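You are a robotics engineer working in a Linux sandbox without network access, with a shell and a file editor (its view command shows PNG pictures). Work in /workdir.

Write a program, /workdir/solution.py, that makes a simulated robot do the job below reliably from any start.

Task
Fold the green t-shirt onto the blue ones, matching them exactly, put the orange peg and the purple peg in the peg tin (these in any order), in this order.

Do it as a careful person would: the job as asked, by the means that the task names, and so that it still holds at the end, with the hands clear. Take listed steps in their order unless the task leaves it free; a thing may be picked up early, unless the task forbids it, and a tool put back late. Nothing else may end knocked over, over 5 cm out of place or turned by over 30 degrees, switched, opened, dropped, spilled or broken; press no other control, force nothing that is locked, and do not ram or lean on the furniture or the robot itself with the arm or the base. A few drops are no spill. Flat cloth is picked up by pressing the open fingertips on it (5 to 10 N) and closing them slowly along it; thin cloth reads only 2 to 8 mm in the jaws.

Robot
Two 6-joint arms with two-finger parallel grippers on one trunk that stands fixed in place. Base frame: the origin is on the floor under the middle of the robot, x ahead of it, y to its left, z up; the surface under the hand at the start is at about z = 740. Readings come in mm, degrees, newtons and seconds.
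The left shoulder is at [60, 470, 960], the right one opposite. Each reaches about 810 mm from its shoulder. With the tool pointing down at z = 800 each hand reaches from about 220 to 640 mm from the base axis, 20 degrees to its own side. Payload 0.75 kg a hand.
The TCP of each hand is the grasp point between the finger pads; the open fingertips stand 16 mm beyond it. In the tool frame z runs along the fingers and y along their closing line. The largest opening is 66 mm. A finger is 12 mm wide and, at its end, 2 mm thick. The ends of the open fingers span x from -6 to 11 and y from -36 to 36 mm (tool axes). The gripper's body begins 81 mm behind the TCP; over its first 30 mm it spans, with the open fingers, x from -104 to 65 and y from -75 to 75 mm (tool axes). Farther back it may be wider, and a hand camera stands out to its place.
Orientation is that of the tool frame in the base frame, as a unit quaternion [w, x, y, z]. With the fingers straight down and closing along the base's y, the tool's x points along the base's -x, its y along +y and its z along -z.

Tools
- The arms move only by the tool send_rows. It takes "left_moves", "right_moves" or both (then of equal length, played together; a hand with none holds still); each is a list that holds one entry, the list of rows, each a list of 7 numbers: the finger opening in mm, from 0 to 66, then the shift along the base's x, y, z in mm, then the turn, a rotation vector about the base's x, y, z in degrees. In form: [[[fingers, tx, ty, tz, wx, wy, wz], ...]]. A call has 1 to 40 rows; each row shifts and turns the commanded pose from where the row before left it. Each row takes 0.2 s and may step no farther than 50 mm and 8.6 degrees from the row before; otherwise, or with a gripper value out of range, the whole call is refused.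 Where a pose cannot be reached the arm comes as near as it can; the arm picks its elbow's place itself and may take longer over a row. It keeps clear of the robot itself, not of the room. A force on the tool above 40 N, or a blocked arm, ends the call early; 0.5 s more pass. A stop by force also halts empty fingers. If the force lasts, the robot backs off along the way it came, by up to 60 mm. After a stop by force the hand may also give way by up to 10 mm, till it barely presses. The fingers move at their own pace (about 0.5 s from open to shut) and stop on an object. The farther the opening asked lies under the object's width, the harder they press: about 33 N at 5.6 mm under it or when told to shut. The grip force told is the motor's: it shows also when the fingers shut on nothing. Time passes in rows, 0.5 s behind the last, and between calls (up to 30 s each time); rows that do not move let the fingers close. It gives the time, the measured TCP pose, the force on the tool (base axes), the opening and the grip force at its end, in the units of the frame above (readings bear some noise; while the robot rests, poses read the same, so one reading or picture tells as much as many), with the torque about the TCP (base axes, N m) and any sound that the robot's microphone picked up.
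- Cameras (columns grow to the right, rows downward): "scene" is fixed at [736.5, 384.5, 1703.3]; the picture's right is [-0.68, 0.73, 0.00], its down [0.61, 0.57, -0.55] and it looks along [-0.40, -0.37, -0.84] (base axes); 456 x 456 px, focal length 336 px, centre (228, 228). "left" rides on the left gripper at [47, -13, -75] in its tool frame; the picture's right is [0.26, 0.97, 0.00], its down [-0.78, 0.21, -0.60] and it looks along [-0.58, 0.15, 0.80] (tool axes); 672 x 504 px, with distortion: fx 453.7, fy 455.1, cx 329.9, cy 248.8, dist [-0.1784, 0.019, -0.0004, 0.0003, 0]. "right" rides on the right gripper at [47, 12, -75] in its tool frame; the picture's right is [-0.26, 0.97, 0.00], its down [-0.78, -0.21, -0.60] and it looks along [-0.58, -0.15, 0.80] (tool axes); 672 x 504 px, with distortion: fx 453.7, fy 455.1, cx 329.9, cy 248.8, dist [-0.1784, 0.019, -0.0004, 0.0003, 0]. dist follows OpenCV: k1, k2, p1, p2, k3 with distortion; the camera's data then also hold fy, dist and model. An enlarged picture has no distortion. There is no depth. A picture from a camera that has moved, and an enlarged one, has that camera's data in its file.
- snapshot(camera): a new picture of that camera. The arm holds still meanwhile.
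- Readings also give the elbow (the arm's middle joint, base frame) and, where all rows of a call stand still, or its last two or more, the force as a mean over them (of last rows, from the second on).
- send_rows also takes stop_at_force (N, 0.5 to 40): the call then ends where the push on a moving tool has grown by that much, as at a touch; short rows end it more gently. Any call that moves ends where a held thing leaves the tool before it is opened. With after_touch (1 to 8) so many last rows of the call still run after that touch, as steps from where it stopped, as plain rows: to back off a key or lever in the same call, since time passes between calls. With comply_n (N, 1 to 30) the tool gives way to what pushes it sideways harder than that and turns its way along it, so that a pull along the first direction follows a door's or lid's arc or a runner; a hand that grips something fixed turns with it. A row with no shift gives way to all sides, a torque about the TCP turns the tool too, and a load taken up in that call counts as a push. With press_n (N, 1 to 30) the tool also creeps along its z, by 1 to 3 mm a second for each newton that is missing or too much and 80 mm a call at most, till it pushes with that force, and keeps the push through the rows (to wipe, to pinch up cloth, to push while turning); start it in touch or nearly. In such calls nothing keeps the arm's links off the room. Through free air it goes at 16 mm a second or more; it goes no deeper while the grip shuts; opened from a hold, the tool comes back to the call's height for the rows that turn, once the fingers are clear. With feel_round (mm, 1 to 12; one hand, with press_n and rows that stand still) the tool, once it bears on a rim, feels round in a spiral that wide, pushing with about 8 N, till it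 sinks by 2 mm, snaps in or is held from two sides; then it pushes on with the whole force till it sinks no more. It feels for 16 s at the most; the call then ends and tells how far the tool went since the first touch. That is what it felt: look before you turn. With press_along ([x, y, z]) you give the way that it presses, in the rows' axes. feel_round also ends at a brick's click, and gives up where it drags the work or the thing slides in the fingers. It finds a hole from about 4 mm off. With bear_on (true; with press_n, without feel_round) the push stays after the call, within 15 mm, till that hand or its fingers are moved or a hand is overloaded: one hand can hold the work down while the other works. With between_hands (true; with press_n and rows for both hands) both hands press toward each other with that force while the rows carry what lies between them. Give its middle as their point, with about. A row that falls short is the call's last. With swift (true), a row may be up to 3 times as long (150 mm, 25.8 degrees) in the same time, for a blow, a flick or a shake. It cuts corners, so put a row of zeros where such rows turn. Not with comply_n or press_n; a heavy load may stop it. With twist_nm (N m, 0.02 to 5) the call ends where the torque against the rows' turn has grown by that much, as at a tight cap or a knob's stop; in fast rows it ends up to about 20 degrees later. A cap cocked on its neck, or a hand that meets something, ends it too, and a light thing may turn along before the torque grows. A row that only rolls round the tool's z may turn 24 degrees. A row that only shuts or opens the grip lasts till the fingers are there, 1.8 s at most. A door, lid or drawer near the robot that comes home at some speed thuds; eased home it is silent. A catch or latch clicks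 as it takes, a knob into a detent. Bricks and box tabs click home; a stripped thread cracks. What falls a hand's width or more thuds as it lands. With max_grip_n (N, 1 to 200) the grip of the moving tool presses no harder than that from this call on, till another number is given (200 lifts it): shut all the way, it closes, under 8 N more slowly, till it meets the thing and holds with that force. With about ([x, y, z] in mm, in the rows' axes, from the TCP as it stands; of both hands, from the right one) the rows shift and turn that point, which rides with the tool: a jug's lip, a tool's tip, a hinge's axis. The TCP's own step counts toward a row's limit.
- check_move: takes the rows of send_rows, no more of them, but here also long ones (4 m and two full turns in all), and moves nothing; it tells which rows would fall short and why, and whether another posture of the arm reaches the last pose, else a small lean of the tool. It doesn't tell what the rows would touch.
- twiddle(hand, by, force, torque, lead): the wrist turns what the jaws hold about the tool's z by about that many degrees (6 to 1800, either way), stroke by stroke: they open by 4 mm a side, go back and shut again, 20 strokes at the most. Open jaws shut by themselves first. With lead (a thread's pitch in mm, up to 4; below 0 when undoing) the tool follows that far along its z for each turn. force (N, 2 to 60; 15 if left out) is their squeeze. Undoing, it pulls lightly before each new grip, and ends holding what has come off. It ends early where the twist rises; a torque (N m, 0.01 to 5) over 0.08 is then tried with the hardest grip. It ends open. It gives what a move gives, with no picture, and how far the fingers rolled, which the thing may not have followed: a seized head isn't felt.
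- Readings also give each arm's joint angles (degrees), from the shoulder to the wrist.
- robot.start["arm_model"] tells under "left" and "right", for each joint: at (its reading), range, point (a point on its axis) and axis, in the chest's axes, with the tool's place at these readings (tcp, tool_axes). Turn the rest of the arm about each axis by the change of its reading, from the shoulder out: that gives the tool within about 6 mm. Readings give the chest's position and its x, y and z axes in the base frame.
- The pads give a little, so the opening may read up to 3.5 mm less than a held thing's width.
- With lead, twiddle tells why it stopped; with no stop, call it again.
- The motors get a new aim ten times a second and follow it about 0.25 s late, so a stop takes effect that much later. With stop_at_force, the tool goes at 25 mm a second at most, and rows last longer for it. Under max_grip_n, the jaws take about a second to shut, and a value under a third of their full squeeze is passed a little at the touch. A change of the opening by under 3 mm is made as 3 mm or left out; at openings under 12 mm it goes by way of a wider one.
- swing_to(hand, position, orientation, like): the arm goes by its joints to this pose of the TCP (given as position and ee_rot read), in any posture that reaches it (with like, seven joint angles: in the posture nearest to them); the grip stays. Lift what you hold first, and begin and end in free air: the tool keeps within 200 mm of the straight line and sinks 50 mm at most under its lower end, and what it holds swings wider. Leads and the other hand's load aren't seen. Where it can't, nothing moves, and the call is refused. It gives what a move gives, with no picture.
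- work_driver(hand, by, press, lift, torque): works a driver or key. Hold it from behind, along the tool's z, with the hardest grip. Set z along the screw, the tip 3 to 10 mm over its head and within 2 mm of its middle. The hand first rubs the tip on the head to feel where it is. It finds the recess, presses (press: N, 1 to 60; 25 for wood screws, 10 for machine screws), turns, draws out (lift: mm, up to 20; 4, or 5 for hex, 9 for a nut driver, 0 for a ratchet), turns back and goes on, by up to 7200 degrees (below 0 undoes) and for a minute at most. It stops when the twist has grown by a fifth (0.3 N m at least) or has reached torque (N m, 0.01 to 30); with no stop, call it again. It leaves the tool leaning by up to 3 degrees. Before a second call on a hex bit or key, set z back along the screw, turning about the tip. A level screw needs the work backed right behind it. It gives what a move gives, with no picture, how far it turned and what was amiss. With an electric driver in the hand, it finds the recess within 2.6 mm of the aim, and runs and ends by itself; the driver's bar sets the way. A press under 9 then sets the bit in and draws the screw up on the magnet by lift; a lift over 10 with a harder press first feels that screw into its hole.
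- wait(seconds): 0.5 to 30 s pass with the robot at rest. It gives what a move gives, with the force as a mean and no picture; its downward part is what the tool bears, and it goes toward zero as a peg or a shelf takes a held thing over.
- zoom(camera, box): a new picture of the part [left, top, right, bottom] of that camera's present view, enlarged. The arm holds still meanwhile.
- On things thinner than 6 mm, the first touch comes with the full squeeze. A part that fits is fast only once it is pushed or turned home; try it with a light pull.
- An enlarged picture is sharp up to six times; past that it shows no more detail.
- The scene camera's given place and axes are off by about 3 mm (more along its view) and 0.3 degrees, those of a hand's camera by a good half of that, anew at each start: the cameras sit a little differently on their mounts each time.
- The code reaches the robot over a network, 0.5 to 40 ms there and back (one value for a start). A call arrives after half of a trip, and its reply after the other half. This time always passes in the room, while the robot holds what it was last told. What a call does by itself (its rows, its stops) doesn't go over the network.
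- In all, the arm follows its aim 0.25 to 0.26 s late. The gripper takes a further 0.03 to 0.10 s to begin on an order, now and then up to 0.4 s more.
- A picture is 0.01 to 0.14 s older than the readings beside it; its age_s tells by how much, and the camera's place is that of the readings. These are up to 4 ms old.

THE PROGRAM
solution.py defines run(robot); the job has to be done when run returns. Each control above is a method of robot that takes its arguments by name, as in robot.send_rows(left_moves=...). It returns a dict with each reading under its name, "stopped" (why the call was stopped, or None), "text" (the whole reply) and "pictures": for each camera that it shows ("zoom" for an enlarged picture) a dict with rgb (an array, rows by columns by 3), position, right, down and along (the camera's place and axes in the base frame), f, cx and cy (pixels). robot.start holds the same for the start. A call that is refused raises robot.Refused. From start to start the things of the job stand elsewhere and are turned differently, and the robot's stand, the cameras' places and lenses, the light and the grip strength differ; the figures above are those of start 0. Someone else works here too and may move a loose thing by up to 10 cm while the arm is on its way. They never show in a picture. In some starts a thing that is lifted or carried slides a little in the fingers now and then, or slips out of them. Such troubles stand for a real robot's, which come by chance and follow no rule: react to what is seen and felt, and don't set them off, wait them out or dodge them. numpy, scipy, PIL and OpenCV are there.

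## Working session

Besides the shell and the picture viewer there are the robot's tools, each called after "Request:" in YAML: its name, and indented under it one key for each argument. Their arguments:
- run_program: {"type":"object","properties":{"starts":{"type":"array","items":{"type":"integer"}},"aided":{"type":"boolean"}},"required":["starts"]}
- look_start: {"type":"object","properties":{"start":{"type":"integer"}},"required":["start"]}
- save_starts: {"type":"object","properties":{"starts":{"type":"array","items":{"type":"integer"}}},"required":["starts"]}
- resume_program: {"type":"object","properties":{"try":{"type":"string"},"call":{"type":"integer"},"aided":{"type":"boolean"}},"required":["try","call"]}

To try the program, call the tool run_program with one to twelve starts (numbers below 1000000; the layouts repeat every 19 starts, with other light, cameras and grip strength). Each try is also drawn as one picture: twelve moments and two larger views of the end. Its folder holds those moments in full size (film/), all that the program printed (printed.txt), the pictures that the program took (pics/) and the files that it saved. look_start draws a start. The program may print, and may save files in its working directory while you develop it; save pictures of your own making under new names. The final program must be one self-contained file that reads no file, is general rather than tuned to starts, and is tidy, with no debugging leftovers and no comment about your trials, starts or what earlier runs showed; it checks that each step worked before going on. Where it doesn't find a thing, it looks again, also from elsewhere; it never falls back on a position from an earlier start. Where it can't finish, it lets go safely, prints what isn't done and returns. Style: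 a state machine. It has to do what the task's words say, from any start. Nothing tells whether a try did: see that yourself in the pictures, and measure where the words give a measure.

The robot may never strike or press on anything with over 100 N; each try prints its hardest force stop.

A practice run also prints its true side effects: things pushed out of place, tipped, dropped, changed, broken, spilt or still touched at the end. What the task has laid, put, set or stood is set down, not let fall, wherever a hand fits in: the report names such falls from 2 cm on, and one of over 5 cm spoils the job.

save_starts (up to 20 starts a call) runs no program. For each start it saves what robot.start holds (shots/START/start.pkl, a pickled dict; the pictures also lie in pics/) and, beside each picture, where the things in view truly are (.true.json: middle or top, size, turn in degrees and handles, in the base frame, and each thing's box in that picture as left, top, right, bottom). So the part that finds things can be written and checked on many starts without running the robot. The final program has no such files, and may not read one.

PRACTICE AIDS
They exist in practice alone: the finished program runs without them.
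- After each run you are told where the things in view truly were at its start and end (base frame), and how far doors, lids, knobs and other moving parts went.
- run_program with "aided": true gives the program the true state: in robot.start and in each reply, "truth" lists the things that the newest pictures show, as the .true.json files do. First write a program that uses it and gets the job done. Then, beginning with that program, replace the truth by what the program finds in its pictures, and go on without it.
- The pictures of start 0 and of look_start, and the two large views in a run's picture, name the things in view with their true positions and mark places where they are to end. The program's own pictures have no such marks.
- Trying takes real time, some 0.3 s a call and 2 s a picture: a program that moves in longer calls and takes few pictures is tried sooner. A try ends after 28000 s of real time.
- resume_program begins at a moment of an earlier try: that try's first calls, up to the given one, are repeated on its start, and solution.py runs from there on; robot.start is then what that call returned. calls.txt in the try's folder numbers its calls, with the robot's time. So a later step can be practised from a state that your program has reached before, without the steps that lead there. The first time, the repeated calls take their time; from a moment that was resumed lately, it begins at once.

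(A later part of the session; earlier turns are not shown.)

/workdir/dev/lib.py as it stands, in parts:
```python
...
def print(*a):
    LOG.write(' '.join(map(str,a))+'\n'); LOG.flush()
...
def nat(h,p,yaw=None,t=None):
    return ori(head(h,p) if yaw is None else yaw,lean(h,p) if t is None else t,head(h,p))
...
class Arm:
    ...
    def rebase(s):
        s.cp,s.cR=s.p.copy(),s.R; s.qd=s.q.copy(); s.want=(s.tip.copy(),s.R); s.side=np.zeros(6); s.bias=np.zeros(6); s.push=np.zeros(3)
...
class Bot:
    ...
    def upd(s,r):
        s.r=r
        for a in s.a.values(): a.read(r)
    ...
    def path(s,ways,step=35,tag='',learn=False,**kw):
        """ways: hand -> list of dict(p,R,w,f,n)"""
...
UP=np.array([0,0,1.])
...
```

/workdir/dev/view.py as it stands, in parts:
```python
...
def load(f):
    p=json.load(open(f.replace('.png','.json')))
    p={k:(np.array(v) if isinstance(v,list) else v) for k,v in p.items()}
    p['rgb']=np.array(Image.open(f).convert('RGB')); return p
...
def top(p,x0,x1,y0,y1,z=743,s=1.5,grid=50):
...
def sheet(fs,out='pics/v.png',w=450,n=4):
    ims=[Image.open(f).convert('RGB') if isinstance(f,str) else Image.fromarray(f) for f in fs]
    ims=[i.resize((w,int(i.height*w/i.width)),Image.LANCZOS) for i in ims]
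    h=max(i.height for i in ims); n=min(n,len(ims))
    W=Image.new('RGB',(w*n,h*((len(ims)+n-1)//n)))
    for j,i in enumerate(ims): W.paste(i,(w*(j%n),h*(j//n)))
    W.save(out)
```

View /workdir/pics/v.png

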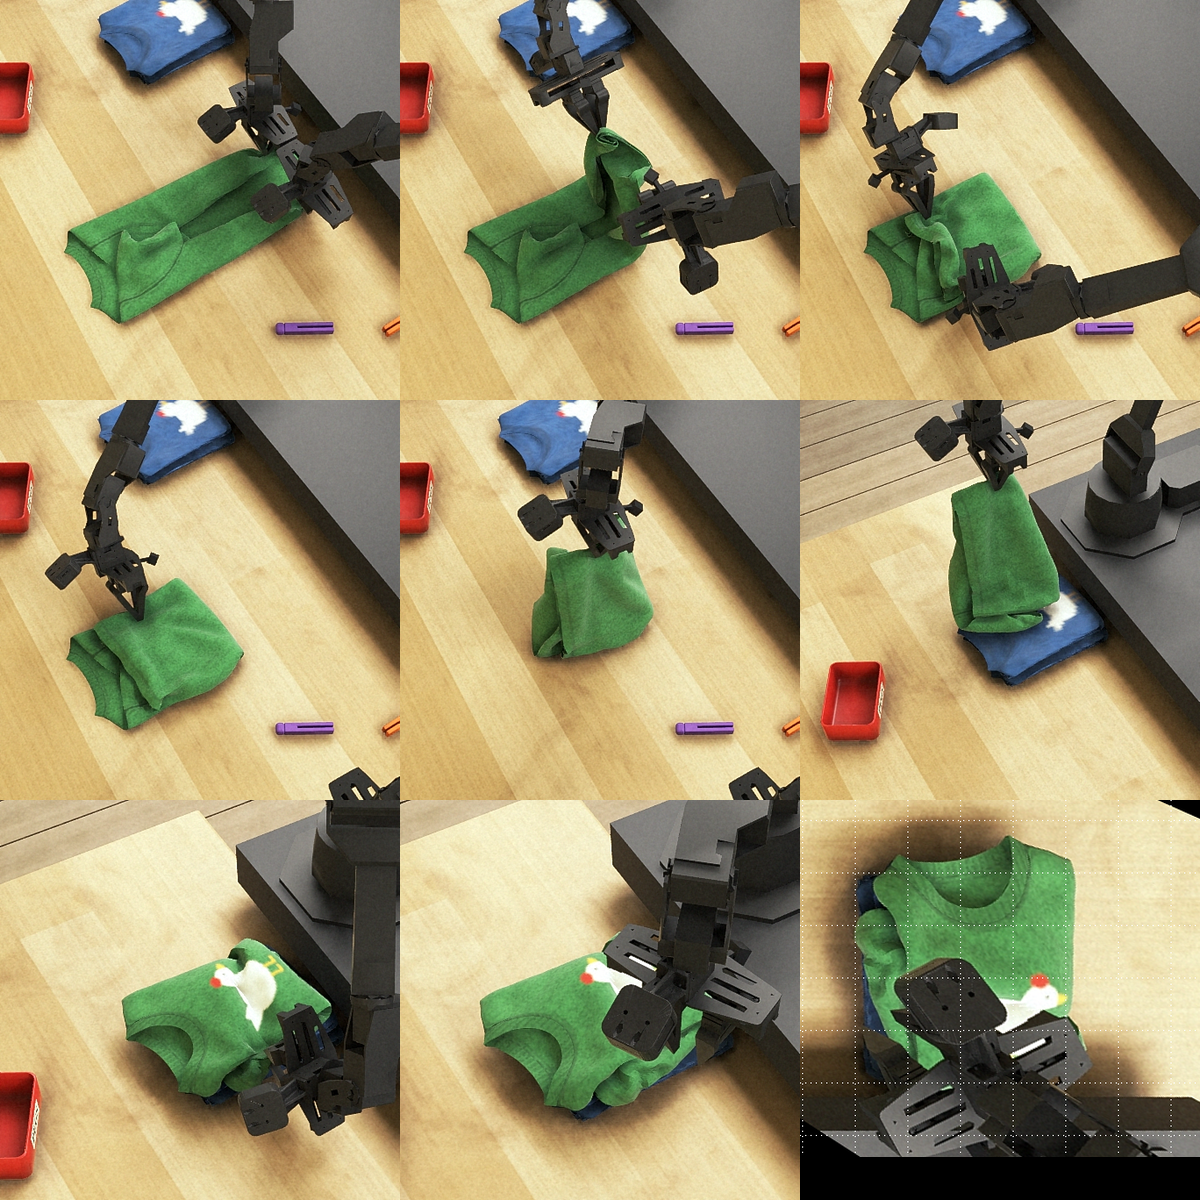

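```bash
cd /workdir
for s in 178 216 235 254 273 292; do echo $s; grep -E "close|^half|^sides" runs/014_start$s/log.txt | tail -n 5 | cut -c1-260; done
python3 - <<'E'
import sys; sys.path.insert(0,'/workdir/dev')
from view import *
import glob
fs=[]
for s in (178,216,254,273):
    f=sorted(glob.glob(f'/workdir/runs/014_start{s}/pics/*zoom*.png')); fs+=[np.array(Image.open(x))[60:400,40:380,:3] for x in f[6:9]]
sheet(fs,w=250,n=6)
E
```

```text
178
sides O [199.4  -8.9 740. ] yaw 1.5 hem 2 edges [(40, 79, -79), (100, 81, -81), (200, 81, -83), (300, 85, -84), (400, 88, -89)]
43.7 close[23s] l tip=[279.   57.3 743. ] e=[11.  11.5  3.9] er=1.5 F=[-0.3  2.7  6.2] w=4.5 stopped in row 6 (left hand): the force on the tool passed its limit at 40 N (the readings are from after the stop) (hand on the other arm); the commanded pose is now 
43.7 close[23s] r tip=[280.1 -70.5 744.4] e=[  9.3 -11.1   3.9] er=2.6 F=[ 1.  -1.7  7.8] w=3.1 stopped in row 6 (left hand): the force on the tool passed its limit at 40 N (the readings are from after the stop) (hand on the other arm); the commanded pose is n
half O [402.6 -10.7 740. ] yaw 4.0 len 254 edges [(30, 91, -88), (70, 90, -93), (110, 92, -96), (150, 92, -92), (190, 90, -88)]
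67.9 close[22s] r tip=[539.4 -54.  766.3] e=[11.   6.3 25.4] er=3.6 F=[-0.8 -0.8  0.9] w=5.2 
216
sides O [209.   -5.7 740. ] yaw 1.5 hem 1 edges [(40, 82, -81), (100, 83, -84), (200, 87, -87), (300, 89, -89), (400, 93, -94)]
46.8 close[28s] l tip=[265.5  60.5 742.9] e=[ 7.9 10.4  3.6] er=1.6 F=[-2.1  3.2  7. ] w=2.4 stopped in row 6 (left hand): the force on the tool passed its limit at 42 N (the readings are from after the stop) (hand on the other arm); the commanded pose is now 
46.8 close[28s] r tip=[268.2 -68.  745.1] e=[  7.9 -10.2   4.4] er=2.5 F=[ 0.8 -1.1  7.9] w=4.9 stopped in row 6 (left hand): the force on the tool passed its limit at 42 N (the readings are from after the stop) (hand on the other arm); the commanded pose is n
half O [422.7  -7.4 740. ] yaw 6.5 len 245 edges [(30, 101, -97), (70, 98, -105), (110, 107, -105), (150, 114, -106), (190, 108, -102)]
71.1 close[21s] r tip=[559.3 -46.4 782. ] e=[13.   8.1 39.7] er=4.5 F=[1.  0.6 1.3] w=7.1 
235
sides O [206.2 -10.5 740. ] yaw -1.0 hem -3 edges [(40, 85, -92), (100, 87, -86), (200, 92, -87), (300, 93, -96), (400, 98, -99)]
49.8 close[25s] l tip=[302.8  50.1 742. ] e=[5.7 3.  2.7] er=1.3 F=[-6.6 26.1 15.4] w=4.7 
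49.8 close[25s] r tip=[300.2 -76.  744.9] e=[ 5.1 -4.8  4.5] er=1.2 F=[ -6.8 -24.8  12.8] w=2.8 
half O [411.4 -31.  740. ] yaw 6.6 len 257 edges [(30, 115, -108), (70, 114, -118), (110, 105, -113), (150, 102, -94), (190, 100, -102)]
75.3 close[20s] r tip=[549.1 -89.3 746.5] e=[ 6.7 -0.4  4.1] er=1.1 F=[-7.1 -6.   6.7] w=0.0 
254
sides O [205.2  -4.4 740. ] yaw -3.2 hem 1 edges [(40, 89, -82), (100, 84, -85), (200, 83, -88), (300, 91, -86), (400, 93, -92)]
48.0 close[29s] l tip=[285.3  56.5 741.7] e=[7.  6.1 2.3] er=2.1 F=[-5.2 22.7 19.1] w=3.1 
48.0 close[29s] r tip=[279.2 -68.6 745.2] e=[ 7.2 -5.   4.6] er=1.2 F=[ -5.8 -24.4  13.3] w=4.5 
half O [420.3  -6.4 740. ] yaw -4.2 len 237 edges [(30, 103, -106), (70, 114, -110), (110, 115, -114), (150, 109, -108), (190, 92, -105)]
78.5 close[23s] r tip=[536.2 -95.2 748.7] e=[ 8.4 -0.7  7.8] er=1.6 F=[-7.9 -6.7  9.1] w=4.5 
273
sides O [200.9  -1.5 740. ] yaw -1.2 hem 6 edges [(40, 93, -89), (100, 89, -89), (200, 88, -90), (300, 91, -90), (400, 95, -96)]
46.8 close[24s] l tip=[276.5  60.  742.4] e=[4.3 0.1 2.9] er=0.5 F=[-5.4 19.6 16.3] w=3.1 
46.8 close[24s] r tip=[272.7 -64.7 743.8] e=[ 3.2 -0.4  3.1] er=0.9 F=[ -5.6 -18.4  16.5] w=3.5 
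half O [411.1   4.1 740. ] yaw -3.5 len 242 edges [(30, 99, -100), (70, 108, -105), (110, 110, -108), (150, 107, -104), (190, 98, -107)]
72.7 close[19s] r tip=[531.9 -72.9 750.9] e=[9.7 2.8 6.5] er=1.8 F=[-5.  -4.5  8.9] w=4.5 
292
sides O [192.1  -5.7 740. ] yaw -2.6 hem 2 edges [(40, 98, -85), (100, 86, -88), (200, 88, -94), (300, 97, -91), (400, 97, -98)]
50.2 close[26s] l tip=[271.7  57.7 743.8] e=[ 6.5 -4.9  4.6] er=0.6 F=[-2.3  5.6 11.3] w=2.1 
50.2 close[26s] r tip=[263.6 -72.  743.6] e=[4.5 2.7 3.1] er=0.6 F=[-2.  -5.4 10.2] w=0.0 
half O [361.2  10.7 740. ] yaw -8.9 len 292 edges [(30, 99, -99), (70, 120, -113), (110, 130, -112), (150, 122, -107), (190, 85, -107)]
78.0 close[19s] r tip=[496.9 -73.2 747.2] e=[6.3 0.1 5.1] er=1.4 F=[-4.5 -5.4  7.7] w=4.8 
```

View /workdir/pics/v.png

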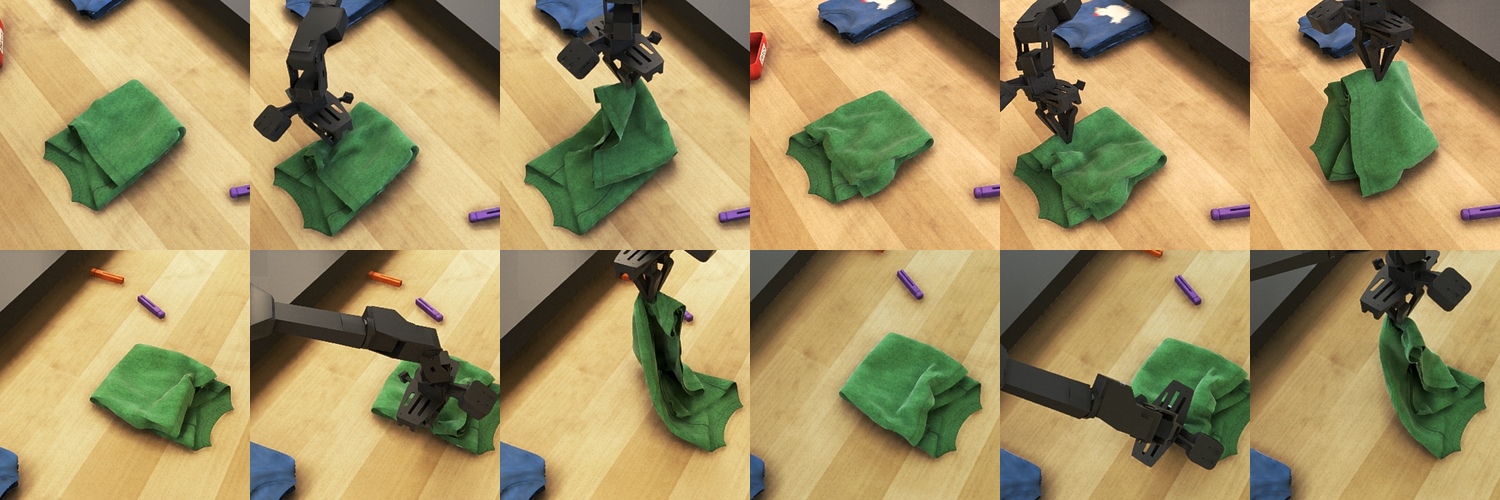

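```bash
cd /workdir; for s in 178 216 254; do echo $s; grep -A6 -E "^half" runs/014_start$s/log.txt | cut -c1-130; done; grep -E "press|close" runs/014_start178/log.txt | head -4 | cut -c1-130;  grep -m1 -o "stopped in.*" runs/014_start178/log.txt
```

```text
178
half O [402.6 -10.7 740. ] yaw 4.0 len 254 edges [(30, 91, -88), (70, 90, -93), (110, 92, -96), (150, 92, -92), (190, 90, -88)]
62.9 [3s] r tip=[532.8 -91.4 829.8] e=[ 2.1  1.3 -5.9] er=0.4 F=[-7.8 -6.  -1.1] w=66.1 
63.8 hover[2s] r tip=[525.6 -94.4 782.8] e=[-5.1 -1.8 -7.9] er=0.7 F=[1.5 0.2 1.8] w=66.1 
64.7 near[6s] r tip=[528.9 -92.9 751.5] e=[-1.7 -0.2 -0.2] er=0.3 F=[1.1 0.5 1.8] w=66.1 
66.2 press[20s] r tip=[529.3 -92.5 746.6] e=[-1.3  0.2 -5.1] er=0.4 F=[-1.1 -1.9 11.8] w=66.1 
67.9 close[22s] r tip=[539.4 -54.  766.3] e=[11.   6.3 25.4] er=3.6 F=[-0.8 -0.8  0.9] w=5.2 
   shirt [593 -38 771] [577  45 763] [585 -55 754] [561  21 755] neck [650.0, -12.0, 742.0] top 801.0 0.28
216
half O [422.7  -7.4 740. ] yaw 6.5 len 245 edges [(30, 101, -97), (70, 98, -105), (110, 107, -105), (150, 114, -106), (190, 108, -
66.0 [4s] r tip=[550.  -85.1 835.4] e=[ 0.2  0.2 -5.9] er=0.6 F=[-7.7 -4.7 -0.8] w=66.0 
66.9 hover[1s] r tip=[547.2 -86.9 789.5] e=[-2.6 -1.6 -6.8] er=0.7 F=[ 2.  -0.1  2.2] w=66.0 
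67.8 near[4s] r tip=[544.5 -85.6 753.6] e=[-5.3 -0.3 -3.7] er=1.1 F=[-10.5  -7.4   6.6] w=66.0 
69.4 press[16s] r tip=[545.3 -84.9 753.7] e=[-4.5  0.4 -3.6] er=0.8 F=[-11.5  -7.9   8.7] w=66.0 
71.1 close[21s] r tip=[559.3 -46.4 782. ] e=[13.   8.1 39.7] er=4.5 F=[1.  0.6 1.3] w=7.1 
   shirt [612 -31 776] [585  99 747] [572 -31 762] [561  35 756] neck [645.0, -9.0, 742.0] top 805.0 0.27
254
half O [420.3  -6.4 740. ] yaw -4.2 len 237 edges [(30, 103, -106), (70, 114, -110), (110, 115, -114), (150, 109, -108), (190, 92,
73.3 [6s] r tip=[ 521.9 -127.4  827.9] e=[-3.5 -0.5 -7.8] er=0.5 F=[-5.9 -4.2  0.8] w=66.1 
74.2 hover[1s] r tip=[ 521.9 -125.3  783.8] e=[-3.5  1.6 -6.9] er=0.8 F=[1.3 0.6 1.6] w=66.1 
75.2 near[8s] r tip=[ 523.7 -125.6  748.2] e=[-1.7  1.3 -3.5] er=0.4 F=[0.4 0.1 3.3] w=66.1 
76.8 press[15s] r tip=[ 524.5 -124.9  746.7] e=[-0.9  2.  -5.1] er=0.3 F=[-2.3 -1.  12.8] w=66.1 
78.5 close[23s] r tip=[536.2 -95.2 748.7] e=[ 8.4 -0.7  7.8] er=1.6 F=[-7.9 -6.7  9.1] w=4.5 
   shirt [594 -58 750] [599  47 751] [568 -65 757] [560  16 756] neck [645.0, -27.0, 742.0] top 793.0 0.29
7.0 press[11s] r tip=[ 538.  -254.9  742.7] e=[-0.7  1.5 -3.3] er=0.5 F=[-2.9 -0.7 10.8] w=45.8 
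8.7 close[13s] r tip=[ 545.1 -235.9  742.6] e=[ 6.4 -0.5 -0.1] er=1.1 F=[-5.4 -3.9  6.3] w=2.4 
23.3 press[17s] l tip=[533.8 244.3 741.9] e=[-4.4 -0.6 -4.1] er=0.5 F=[-6.9  3.1  7.4] w=45.8 
25.0 close[27s] l tip=[542.9 223.6 741.8] e=[ 4.6 -0.3 -0.1] er=0.7 F=[-5.5  3.9  8.3] w=2.1 
stopped in row 6 (left hand): the force on the tool passed its limit at 40 N (the readings are from after the stop) (hand on the other arm); the commanded pose is now the measured one
```

```bash
cd /workdir; cat > dev/e.py <<'E'
def raw(b,h,rows,tag,**k):
    a=b.a[h]; b.upd(b.robot.send_rows(**{h+'_moves':[[[float(x) for x in r] for r in rows]]},**k))
    t=b.r['text']; i=t.find('command')
    print(f"{b.r['clock']:.1f} {tag} tip={a.tip} F={a.F} w={a.width} {(b.r['stopped'] or '')[:60]} {t[max(0,i-60):i+80] if i>=0 else ''}")
def go(robot):
    b=Bot(robot); h='left'
    for p in ([480,400,740.],[640,350,740.],[700,280,740.]):
        p=np.array(p); R=nat(h,p,yaw=0); print('---',p)
        b.go(h,p+60*UP,R,w=50,learn=.7); b.go(h,p+30*UP,learn=.7); b.go(h,p+10*UP,n=2)
        if VAR==0:
            for i in range(12):
                raw(b,h,[[50,0,0,-3,0,0,0]],f'dz {-3*i-3}')
                if b.a[h].F[2]>28 or b.r['stopped']: break
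            raw(b,h,[[50,0,0,0,0,0,0]]*3,'still')
            for i in range(4): raw(b,h,[[50,0,0,3,0,0,0]],'up 3')
        if VAR==1:
            raw(b,h,[[50,0,0,0,0,0,0]]*6,'press',press_n=6,press_along=[0,0,-1])
            raw(b,h,[[50,0,0,0,0,0,0]]*3,'still')
            raw(b,h,[[50,0,0,-3,0,0,0]],'dz-3')
            for i in range(4): raw(b,h,[[50-12*i-12,0,-6,0,0,0,0]],'dy-6')
        if VAR==2:
            raw(b,h,[[50,0,0,-4,0,0,0]]*8,'touch',stop_at_force=8)
            raw(b,h,[[50,0,0,0,0,0,0]]*3,'still')
            for i in range(3): raw(b,h,[[50,0,0,-3,0,0,0]],'dz-3')
            for i in range(4): raw(b,h,[[50-12*i-12,0,-6,0,0,0,0]],'dy-6')
        if VAR==3:
            raw(b,h,[[50,0,0,0,0,0,0]]*6,'press',press_n=6,press_along=[0,0,-1],bear_on=True)
            raw(b,h,[[50,0,0,0,0,0,0]]*3,'still')
            for i in range(4): raw(b,h,[[50,0,-6,0,0,0,0]],'dy-6 press',press_n=6,press_along=[0,0,-1])
            raw(b,h,[[50,0,-6,0,0,0,0]]*8,'dy-48 press',press_n=6,press_along=[0,0,-1])
        raw(b,h,[[50,0,0,15,0,0,0]]*4,'up 60'); b.a[h].rebase()
def run(robot):
    try: go(robot)
    except Exception:
        import traceback; print(traceback.format_exc())
E
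cat dev/lib.py dev/e.py > solution.py
```

```text
(no output)
```

Request:
run_program:
  starts: [7,26,45,64]
  aided: true

```text
start 7: the program ran to its end; ended at 49 s after 56 calls; force stops 0; side effects: none; picture: runs/015_start7/film.png
truly, at the start (base frame, mm): green t-shirt middle [435.0, -7.0, 742.0], its own corners (two of the hem, then the upper outer ends) [[203.0, -172.0, 742.0], [205.0, 161.0, 742.0], [551.0, 244.0, 743.0], [549.0, -260.0, 743.0]], the middle of its top edge [638.0, -8.0, 742.0], 100% lying open; orange peg middle [250.0, 306.0, 748.0], turned -179.0 degrees; wash tin top [619.0, -385.0, 744.0], turned -119.0 degrees; purple peg middle [396.0, 241.0, 748.0], turned -29.0 degrees; folded blue t-shirt middle [299.0, -388.0, 771.0], turned -86.0 degrees; folded blue t-shirt middle [300.0, -382.0, 750.0], turned -89.0 degrees
truly, at the end (base frame, mm): green t-shirt middle [435.0, -7.0, 742.0], its own corners (two of the hem, then the upper outer ends) [[203.0, -172.0, 742.0], [205.0, 161.0, 742.0], [551.0, 244.0, 743.0], [549.0, -260.0, 743.0]], the middle of its top edge [638.0, -8.0, 742.0], 100% lying open; orange peg middle [250.0, 306.0, 748.0], turned -179.0 degrees; wash tin top [619.0, -385.0, 744.0], turned -119.0 degrees; purple peg middle [396.0, 241.0, 748.0], turned -29.0 degrees; folded blue t-shirt middle [299.0, -388.0, 771.0], turned -86.0 degrees; folded blue t-shirt middle [300.0, -382.0, 750.0], turned -89.0 degrees

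start 26: the program ran to its end; ended at 39 s after 33 calls; force stops 0; side effects: none; picture: runs/015_start26/film.png
truly, at the start (base frame, mm): green t-shirt middle [435.0, -7.0, 742.0], its own corners (two of the hem, then the upper outer ends) [[203.0, -172.0, 742.0], [205.0, 161.0, 742.0], [551.0, 244.0, 743.0], [549.0, -260.0, 743.0]], the middle of its top edge [638.0, -8.0, 742.0], 100% lying open; orange peg middle [250.0, 306.0, 748.0], turned -179.0 degrees; wash tin top [619.0, -385.0, 744.0], turned -119.0 degrees; purple peg middle [396.0, 241.0, 748.0], turned -29.0 degrees; folded blue t-shirt middle [299.0, -388.0, 771.0], turned -86.0 degrees; folded blue t-shirt middle [300.0, -382.0, 750.0], turned -89.0 degrees
truly, at the end (base frame, mm): green t-shirt middle [435.0, -7.0, 742.0], its own corners (two of the hem, then the upper outer ends) [[203.0, -172.0, 742.0], [205.0, 161.0, 742.0], [551.0, 244.0, 743.0], [549.0, -260.0, 743.0]], the middle of its top edge [638.0, -8.0, 742.0], 100% lying open; orange peg middle [250.0, 306.0, 748.0], turned -179.0 degrees; wash tin top [619.0, -385.0, 744.0], turned -119.0 degrees; purple peg middle [396.0, 241.0, 748.0], turned -29.0 degrees; folded blue t-shirt middle [299.0, -388.0, 771.0], turned -86.0 degrees; folded blue t-shirt middle [300.0, -382.0, 750.0], turned -89.0 degrees

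start 45: the program ran to its end; ended at 41 s after 39 calls; force stops 0; side effects: none; picture: runs/015_start45/film.png
truly, at the start (base frame, mm): green t-shirt middle [435.0, -7.0, 742.0], its own corners (two of the hem, then the upper outer ends) [[203.0, -172.0, 742.0], [205.0, 161.0, 742.0], [551.0, 244.0, 743.0], [549.0, -260.0, 743.0]], the middle of its top edge [638.0, -8.0, 742.0], 100% lying open; orange peg middle [250.0, 306.0, 748.0], turned -179.0 degrees; wash tin top [619.0, -385.0, 744.0], turned -119.0 degrees; purple peg middle [396.0, 241.0, 748.0], turned -29.0 degrees; folded blue t-shirt middle [299.0, -388.0, 771.0], turned -86.0 degrees; folded blue t-shirt middle [300.0, -382.0, 750.0], turned -89.0 degrees
truly, at the end (base frame, mm): green t-shirt middle [435.0, -7.0, 742.0], its own corners (two of the hem, then the upper outer ends) [[203.0, -172.0, 742.0], [205.0, 161.0, 742.0], [551.0, 244.0, 743.0], [549.0, -260.0, 743.0]], the middle of its top edge [638.0, -8.0, 742.0], 100% lying open; orange peg middle [250.0, 306.0, 748.0], turned -179.0 degrees; wash tin top [619.0, -385.0, 744.0], turned -119.0 degrees; purple peg middle [396.0, 241.0, 748.0], turned -29.0 degrees; folded blue t-shirt middle [299.0, -388.0, 771.0], turned -86.0 degrees; folded blue t-shirt middle [300.0, -382.0, 750.0], turned -89.0 degrees

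start 64: the program ran to its end; ended at 39 s after 33 calls; force stops 0; side effects: none; picture: runs/015_start64/film.png
truly, at the start (base frame, mm): green t-shirt middle [435.0, -7.0, 742.0], its own corners (two of the hem, then the upper outer ends) [[203.0, -172.0, 742.0], [204.0, 161.0, 742.0], [551.0, 245.0, 743.0], [549.0, -260.0, 743.0]], the middle of its top edge [638.0, -8.0, 742.0], 100% lying open; orange peg middle [250.0, 306.0, 748.0], turned -179.0 degrees; wash tin top [619.0, -385.0, 744.0], turned -119.0 degrees; purple peg middle [396.0, 241.0, 748.0], turned -29.0 degrees; folded blue t-shirt middle [300.0, -388.0, 771.0], turned -86.0 degrees; folded blue t-shirt middle [300.0, -382.0, 750.0], turned -89.0 degrees; peg tin middle [619.0, -385.0, 762.0], turned -119.0 degrees
truly, at the end (base frame, mm): green t-shirt middle [435.0, -7.0, 742.0], its own corners (two of the hem, then the upper outer ends) [[203.0, -172.0, 742.0], [204.0, 161.0, 742.0], [551.0, 245.0, 743.0], [549.0, -260.0, 743.0]], the middle of its top edge [638.0, -8.0, 742.0], 100% lying open; orange peg middle [250.0, 306.0, 748.0], turned -179.0 degrees; wash tin top [619.0, -385.0, 744.0], turned -119.0 degrees; purple peg middle [396.0, 241.0, 748.0], turned -29.0 degrees; folded blue t-shirt middle [300.0, -388.0, 771.0], turned -86.0 degrees; folded blue t-shirt middle [300.0, -382.0, 750.0], turned -89.0 degrees; peg tin middle [619.0, -385.0, 762.0], turned -119.0 degrees
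```

```bash
cd /workdir; for s in 7 26 45 64; do echo "== $s"; grep -v " e=" runs/015_start$s/log.txt | cut -c1-170; done
```

```text
== 7
--- [480. 400. 740.]
4.8 dz -3 tip=[476.1 401.  743. ] F=[-3.  -0.1  1.6] w=50.0  
5.5 dz -6 tip=[475.9 400.2 740.7] F=[-3.6  0.9  1.9] w=50.0  
6.3 dz -9 tip=[476.1 400.1 740.3] F=[-4.2  0.3  8. ] w=50.2  
7.0 dz -12 tip=[476.4 400.3 740.1] F=[-10.1   2.   15.2] w=50.2  
7.8 dz -15 tip=[476.7 400.3 740. ] F=[-13.4   2.   21.9] w=50.2  
8.5 dz -18 tip=[477.1 400.2 739.9] F=[-16.2   2.5  26.6] w=50.3  
9.2 dz -21 tip=[477.3 400.1 739.8] F=[-18.3   2.9  31.7] w=50.3  
10.4 still tip=[477.4 400.2 739.7] F=[-19.3   2.7  34.8] w=50.3  
11.1 up 3 tip=[477.4 400.1 739.7] F=[-20.2   2.4  34.4] w=50.3  
11.9 up 3 tip=[477.3 400.2 739.8] F=[-16.9   2.5  28.9] w=50.3  
12.6 up 3 tip=[477.2 400.1 739.9] F=[-12.2   2.1  23.7] w=50.3  
13.3 up 3 tip=[477.1 400.1 740. ] F=[-7.6  0.8 18.8] w=50.2  
14.7 up 60 tip=[470.  400.4 779. ] F=[-0.5  0.3 -3.7] w=50.0  
--- [640. 350. 740.]
19.1 dz -3 tip=[637.8 349.1 746. ] F=[ 0.6 -0.4  2.1] w=50.0  
19.8 dz -6 tip=[636.2 349.5 741.1] F=[-4.6  1.6  3.6] w=50.0  
20.6 dz -9 tip=[636.7 349.4 740.9] F=[-2.8  0.7  7.2] w=50.2  
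21.3 dz -12 tip=[636.8 349.5 740.8] F=[-2.7 -0.3 13. ] w=50.2  
22.0 dz -15 tip=[637.  349.6 740.7] F=[-5.7  0.7 15.7] w=50.2  
22.8 dz -18 tip=[637.1 349.6 740.7] F=[-9.   0.4 17.3] w=50.2  
23.5 dz -21 tip=[637.4 349.6 740.6] F=[-13.7   2.3  20. ] w=50.2  
24.4 dz -24 tip=[638.  349.4 740.7] F=[-16.4   2.9  22.5] w=50.3  
25.1 dz -27 tip=[638.4 349.4 740.7] F=[-17.3   3.2  24.6] w=50.3  
25.9 dz -30 tip=[638.8 349.4 740.4] F=[-23.8   4.   26.2] w=50.3  
26.6 dz -33 tip=[639.6 349.5 740.5] F=[-21.2   3.9  30.2] w=50.3  
27.7 still tip=[640.  349.5 740.4] F=[-21.4   1.6  30.1] w=50.3  
28.5 up 3 tip=[640.  349.4 740.5] F=[-26.5   4.2  29.4] w=50.3  
29.2 up 3 tip=[640.  349.4 740.5] F=[-22.9   3.5  26.9] w=50.3  
29.9 up 3 tip=[640.  349.4 740.6] F=[-19.6   3.7  23.2] w=50.3  
30.7 up 3 tip=[640.  349.4 740.7] F=[-14.8   2.3  21.8] w=50.2  
32.0 up 60 tip=[627.9 351.7 754.9] F=[ 0.9 -0.2 -2.5] w=50.0  
--- [700. 280. 740.]
36.0 dz -3 tip=[696.6 280.2 747.1] F=[-13.5   3.8  11.6] w=50.2  
36.8 dz -6 tip=[697.1 279.9 747.1] F=[-13.9   4.3  13.9] w=50.2  
37.5 dz -9 tip=[698.3 279.7 747.1] F=[-14.5   4.5  17.1] w=50.2  
38.2 dz -12 tip=[698.9 279.5 747.2] F=[-17.6   3.9  20. ] w=50.2  
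39.0 dz -15 tip=[699.6 279.3 746.9] F=[-18.6   5.3  20.9] w=50.2  
39.7 dz -18 tip=[700.8 278.9 747.4] F=[-17.8   4.4  20.9] w=50.2  
40.5 dz -21 tip=[701.3 278.8 747.4] F=[-20.7   5.8  23.2] w=50.2  
41.2 dz -24 tip=[702.9 278.3 747.2] F=[-22.5   5.5  24.6] w=50.2  
41.9 dz -27 tip=[703.9 278.  747.4] F=[-20.6   5.7  25.6] w=50.2  
42.7 dz -30 tip=[704.5 277.9 747.2] F=[-24.3   5.7  27.1] w=50.2  
43.4 dz -33 tip=[706.5 277.3 747.2] F=[-25.1   6.5  29.3] w=50.2  
44.6 still tip=[706.9 277.2 747.1] F=[-22.7   5.8  28. ] w=50.2  
45.3 up 3 tip=[706.9 277.2 747.1] F=[-17.8   5.2  28.8] w=50.0  
46.0 up 3 tip=[706.9 277.2 747.1] F=[-14.4   3.5  28.2] w=50.0  
46.8 up 3 tip=[706.8 277.3 747.2] F=[-15.2   3.7  25.5] w=49.8  
47.5 up 3 tip=[706.7 277.3 747.3] F=[-9.7  0.9 21.7] w=49.8  
48.9 up 60 tip=[688.5 282.5 748.4] F=[ 9.4 -2.5 -3.2] w=50.0  
== 26
--- [480. 400. 740.]
6.2 press tip=[472.3 401.4 740.1] F=[-9.5  1.4 11.9] w=50.1  
7.3 still tip=[472.3 401.4 740.1] F=[-8.9  1.4 11.9] w=50.1  
8.1 dz-3 tip=[472.3 401.4 740.1] F=[-8.5  1.3 15. ] w=50.1  
8.8 dy-6 tip=[472.6 402.8 740. ] F=[-11.5   7.   18. ] w=39.8  
10.0 dy-6 tip=[473.5 399.7 740.1] F=[-11.8  10.2  14.8] w=24.4  
10.8 dy-6 tip=[473.9 394.6 740. ] F=[-12.1   9.4  15.9] w=13.6  
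12.0 dy-6 tip=[474.3 388.8 739.8] F=[-6.   7.6 13.4] w=0.0  
13.3 up 60 tip=[466.8 379.1 778. ] F=[ 0.5 -1.  -3.5] w=50.1  
--- [640. 350. 740.]
18.5 press tip=[639.3 351.3 740.8] F=[-6.1  1.8 12.3] w=50.4  
19.6 still tip=[639.4 351.3 740.8] F=[-6.2  0.7 12.6] w=50.4  
20.4 dz-3 tip=[639.5 351.3 740.8] F=[-9.6  1.  14.4] w=50.4  
21.1 dy-6 tip=[640.2 355.4 740.5] F=[-18.5   6.9  16.1] w=39.1  
22.4 dy-6 tip=[641.8 356.  740.3] F=[-17.1   9.3  15.8] w=27.1  
23.6 dy-6 tip=[643.4 354.4 740.3] F=[-14.4  11.3  14. ] w=15.4  
24.8 dy-6 tip=[644.8 349.6 740.5] F=[-6.5  9.4 14.9] w=2.3  
26.2 up 60 tip=[628.9 330.2 757.9] F=[ 0.4 -0.1 -2.8] w=49.9  
--- [700. 280. 740.]
30.9 press tip=[698.1 278.6 747.4] F=[ 3.1 -0.7  8.7] w=49.9  
32.0 still tip=[698.1 278.6 747.5] F=[ 3.4 -1.8  7.8] w=49.9  
32.8 dz-3 tip=[698.1 278.6 747.5] F=[ 0.8 -0.3  8.1] w=49.9  
33.6 dy-6 tip=[698.  278.5 746.9] F=[-8.3  3.6  4.1] w=38.2  
34.9 dy-6 tip=[697.7 273.7 746. ] F=[-8.1  3.6  3.8] w=26.2  
36.1 dy-6 tip=[696.9 266.1 745.2] F=[-9.   4.3  2.7] w=14.5  
37.3 dy-6 tip=[696.6 259.  744.6] F=[-9.3  3.8  2.3] w=3.0  
38.7 up 60 tip=[687.8 256.4 770.7] F=[ 2.  -1.2 -2.4] w=49.7  
== 45
--- [480. 400. 740.]
5.4 touch tip=[472.2 401.4 740.6] F=[-2.1 -0.1  0.3] w=49.9 stopped in row 4 (left hand): the force on the tool changed   the force on the tool changed by as much as was 
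6.6 still tip=[472.  401.5 740.7] F=[-2.9  0.8 -0.8] w=50.0  
7.3 dz-3 tip=[472.3 401.5 740.8] F=[-2.7  0.5  1.4] w=50.0  
8.0 dz-3 tip=[473.1 401.5 740.2] F=[-6.6  0.8  6.3] w=50.2  
8.7 dz-3 tip=[473.3 401.6 740.1] F=[-11.9   0.7  14.4] w=50.2  
10.0 dy-6 tip=[474.  405.7 739.9] F=[-12.3   7.5  14.7] w=39.1  
10.7 dy-6 tip=[474.9 402.3 740. ] F=[-8.8  9.9 14. ] w=24.8  
11.9 dy-6 tip=[475.7 395.5 740.1] F=[-5.1  5.5  5.5] w=12.6  
13.2 dy-6 tip=[476.7 387.9 740.1] F=[-8.8  8.2 11.6] w=0.1  
14.5 up 60 tip=[468.5 381.3 777.9] F=[ 0.  -0.4 -3.1] w=49.6  
--- [640. 350. 740.]
19.2 touch tip=[637.6 351.5 740.9] F=[ 6.  -1.3  2.3] w=49.4 stopped in row 4 (left hand): the force on the tool changed   the force on the tool changed by as much as was
20.3 still tip=[637.6 351.5 740.9] F=[10.5 -2.9  3.5] w=49.4  
21.1 dz-3 tip=[636.6 351.9 741.4] F=[-7.7  1.7  1.3] w=49.6  
21.8 dz-3 tip=[636.4 351.8 742.4] F=[-9.   1.2  1.1] w=49.6  
22.6 dz-3 tip=[636.9 351.3 741.8] F=[-3.6  0.3  0.2] w=49.6  
23.8 dy-6 tip=[638.1 350.9 740.6] F=[0.7 1.7 6.6] w=38.0  
24.5 dy-6 tip=[637.  341.9 740.7] F=[-8.1  2.6  1.7] w=26.2  
25.7 dy-6 tip=[637.5 335.2 740.7] F=[-10.    3.6   2.1] w=14.2  
27.0 dy-6 tip=[637.5 329.7 740.5] F=[-9.5  3.3  2.3] w=2.4  
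28.3 up 60 tip=[628.9 328.4 771. ] F=[ 1.5  0.5 -2.2] w=50.2  
--- [700. 280. 740.]
32.5 touch tip=[698.4 279.6 747.2] F=[-3.   0.7  3. ] w=50.0 stopped in row 3 (left hand): the force on the tool changed   the force on the tool changed by as much as was
33.6 still tip=[698.4 279.5 747.4] F=[-3.   1.2  0.1] w=50.2  
34.3 dz-3 tip=[698.8 279.3 747.6] F=[0.6 0.  1.1] w=50.2  
35.0 dz-3 tip=[699.3 278.9 747.8] F=[ 0.4 -0.3  0.2] w=50.2  
35.8 dz-3 tip=[700.2 278.9 748.2] F=[-1.7  0.8  1.3] w=50.2  
36.5 dy-6 tip=[700.3 274.1 747.2] F=[-8.   2.6  2.5] w=38.2  
37.2 dy-6 tip=[700.1 269.4 747. ] F=[-9.   2.6  1.2] w=26.2  
38.4 dy-6 tip=[700.6 263.1 748.7] F=[-9.5  2.9  0.9] w=14.2  
39.7 dy-6 tip=[700.7 256.9 747.6] F=[-8.   3.1  1.4] w=2.2  
41.0 up 60 tip=[692.4 257.3 773.6] F=[-0.3 -0.1 -3.1] w=50.0  
== 64
--- [480. 400. 740.]
6.2 press tip=[473.5 403.1 740.3] F=[-9.7  0.9 11. ] w=50.3  
7.3 still tip=[473.5 403.1 740.3] F=[-8.8  1.6 10.7] w=50.3  
8.1 dy-6 press tip=[473.5 402.9 740.4] F=[-7.   4.5  7. ] w=50.7  
8.8 dy-6 press tip=[473.8 399.8 740.1] F=[-7.   6.7  8.5] w=51.0  
9.6 dy-6 press tip=[474.1 393.8 740.2] F=[-7.5  6.6  8. ] w=51.0  
10.3 dy-6 press tip=[474.9 387.9 740.1] F=[-4.5  5.4  1.8] w=51.0  
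12.5 dy-48 press tip=[476.6 339.5 740.1] F=[-5.   6.9  7.6] w=50.7  
13.8 up 60 tip=[466.6 333.3 778.6] F=[-0.7  0.3 -2.2] w=50.0  
--- [640. 350. 740.]
19.1 press tip=[639.9 351.2 741.1] F=[-4.8 -0.1 11.1] w=50.0  
20.2 still tip=[639.9 351.2 741. ] F=[-6.1  0.1 13.1] w=50.0  
21.0 dy-6 press tip=[640. 351. 741.] F=[-13.3   4.5   9.7] w=50.3  
21.7 dy-6 press tip=[640.3 351.  740.8] F=[-14.8   7.1  10.3] w=50.7  
22.4 dy-6 press tip=[641.6 348.  740.6] F=[-13.6   7.4   8.9] w=50.7  
23.2 dy-6 press tip=[642.4 342.6 740.8] F=[-10.8   7.2   7.4] w=50.7  
25.3 dy-48 press tip=[645.  297.4 740.4] F=[-11.    8.5   8.9] w=51.0  
26.8 up 60 tip=[631.8 284.6 761.9] F=[ 2.3  0.  -3. ] w=50.0  
--- [700. 280. 740.]
31.6 press tip=[697.2 280.5 747.1] F=[-5.   0.7 10.2] w=50.0  
32.7 still tip=[697.2 280.5 747.1] F=[-4.9  1.  10. ] w=50.0  
33.5 dy-6 press tip=[697.2 280.4 747.2] F=[-11.1   4.9   5.2] w=50.0  
34.2 dy-6 press tip=[698.4 279.  746.9] F=[-11.8   6.3   7.4] w=50.3  
34.9 dy-6 press tip=[699.5 275.2 747.1] F=[-0.2  1.9  1.6] w=50.3  
35.7 dy-6 press tip=[700.4 270.8 747.4] F=[-12.2   7.7   8.5] w=50.7  
37.8 dy-48 press tip=[703.6 226.8 747. ] F=[-7.3  6.1  3.8] w=50.7  
39.1 up 60 tip=[689.  216.7 764.7] F=[ 0.5  1.  -2.4] w=50.0  
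```

```bash
cd /workdir
cat > /tmp/c.py <<'E'
import sys,json; sys.path.insert(0,'/workdir/dev')
from view import *
np.set_printoptions(precision=2,suppress=True,linewidth=200)
acc={}
for k in range(19):
  for cam in ('scene','left','right'):
    p=load(f'/workdir/shots/{k}/pics/000_{cam}.png'); T=json.load(open(f'/workdir/shots/{k}/pics/000_{cam}.true.json'))['things']
    hsv=cv2.cvtColor(p['rgb'].astype(np.float32)/255,cv2.COLOR_RGB2HSV); hsv[...,0]=(hsv[...,0]+30)%360-30
    def add(n,px):
        px=px[(px[:,2]>.2)&(px[:,1]>.15)] if n!='x' else px
        if len(px)>8: acc.setdefault(n+'_'+('s' if cam=='scene' else 'h'),[]).append(np.r_[np.percentile(px[:,0],[5,50,95]),np.percentile(px[:,1],[5,50,95]),np.percentile(px[:,2],[5,50])])
    H,S,V=hsv[...,0],hsv[...,1],hsv[...,2]
    for o in T:
        if 'box' not in o: continue
        l,t,r,b=o['box']; px=hsv[max(t,0):b,max(l,0):r].reshape(-1,3)
        n=o['name']
        if n=='green t-shirt':
            add(n,px[(px[:,0]>75)&(px[:,0]<180)]); add('wood',px[(px[:,0]>10)&(px[:,0]<70)&(px[:,2]>.4)])
        if n=='folded blue t-shirt': add(n,px[(px[:,0]>180)&(px[:,0]<260)&(px[:,1]>.3)])
        if n=='purple peg': add(n,px[(px[:,0]>240)&(px[:,0]<320)])
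        if n=='peg tin': add(n,px[(px[:,0]<15)])
        if n=='orange peg':
            q=px[px[:,2]>.3]
            if len(q)>20: add(n,q[q[:,1]>np.percentile(q[:,1],85)]); add('wood by peg',q[q[:,1]<np.percentile(q[:,1],40)])
for n,v in sorted(acc.items()):
    v=np.array(v); print(f'{n:24s}',len(v),'min',v.min(0),'max',v.max(0))
E
python3 /tmp/c.py
```

```text
folded blue t-shirt_h    32 min [206.67 210.   213.66   0.32   0.39   0.46   0.22   0.44] max [215.56 217.75 220.75   0.47   0.53   0.61   0.44   0.67]
folded blue t-shirt_s    35 min [210.   211.3  212.9    0.3    0.34   0.43   0.21   0.35] max [215.2  217.89 220.8    0.44   0.55   0.63   0.46   0.73]
green t-shirt_h          37 min [ 84.   107.56 109.88   0.17   0.44   0.46   0.23   0.4 ] max [127.66 130.67 132.94   0.48   0.51   0.53   0.6    0.76]
green t-shirt_s          19 min [ 97.24 104.79 106.5    0.38   0.43   0.46   0.24   0.33] max [117.5  126.   130.43   0.48   0.51   0.54   0.58   0.69]
orange peg_h             17 min [14.96 17.01 19.63  0.53  0.55  0.57  0.33  0.48] max [36.7  38.   39.25  0.88  0.89  1.    0.8   0.85]
orange peg_s             19 min [ 0.   17.35 20.25  0.72  0.77  0.85  0.32  0.49] max [21.73 25.19 29.8   0.99  1.    1.    0.65  0.83]
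peg tin_h                13 min [1.42 3.39 8.57 0.47 0.77 0.85 0.24 0.48] max [ 3.44  6.6  13.44  0.68  0.83  0.9   0.52  0.82]
peg tin_s                13 min [0.   3.57 9.47 0.57 0.77 0.89 0.27 0.39] max [ 3.41  5.58 11.86  0.73  0.84  1.    0.42  0.7 ]
purple peg_h             15 min [261.89 264.71 287.62   0.31   0.42   0.5    0.22   0.35] max [279.2  284.15 315.43   0.4    0.55   0.65   0.33   0.7 ]
purple peg_s             19 min [261.34 270.58 300.96   0.22   0.35   0.48   0.21   0.29] max [292.21 300.   316.8    0.36   0.5    0.8    0.33   0.65]
wood by peg_h            17 min [20.66 26.13 31.08  0.33  0.4   0.46  0.42  0.6 ] max [ 40.57  42.45 111.48   0.58   0.7    0.78   0.87   0.92]
wood by peg_s            19 min [21.6  23.86 29.88  0.25  0.37  0.44  0.47  0.52] max [39.98 43.19 48.    0.58  0.72  0.78  0.86  0.93]
wood_h                   37 min [22.03 37.12 40.62  0.24  0.33  0.47  0.46  0.64] max [42.42 48.86 56.51  0.49  0.52  0.6   0.84  1.  ]
wood_s                   19 min [29.03 32.8  37.5   0.25  0.34  0.44  0.44  0.55] max [41.59 49.46 54.55  0.44  0.5   0.59  0.78  0.93]
```

```bash
cd /workdir; cat > /tmp/c.py <<'E'
import sys,json; sys.path.insert(0,'/workdir/dev')
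from view import *
fs=[]
for k in range(19):
  for cam in ('scene','left'):
    p=load(f'/workdir/shots/{k}/pics/000_{cam}.png'); T=json.load(open(f'/workdir/shots/{k}/pics/000_scene.true.json'))['things']
    o=[o for o in T if o['name']=='orange peg'][0]; x,y,_=o['centre']
    im=top(p,x-90,x+90,y-90,y+90,z=748,s=.6,grid=0); f=im.astype(np.float32)+4
    l=np.log(f[...,0]/f[...,1]); ok=f[...,0]>70
    if ok.mean()<.3: continue
    l-=np.median(l[ok]); c=np.zeros_like(im); c[l>.2]=(0,0,160); c[l>.3]=(0,160,0); c[l>.4]=(220,220,0); c[l>.5]=(255,0,0);c[l>.7]=255
    fs.append(np.hstack([im,c]))
sheet(fs,w=216,n=6)
E
python3 /tmp/c.py
```

```text
(no output)
```

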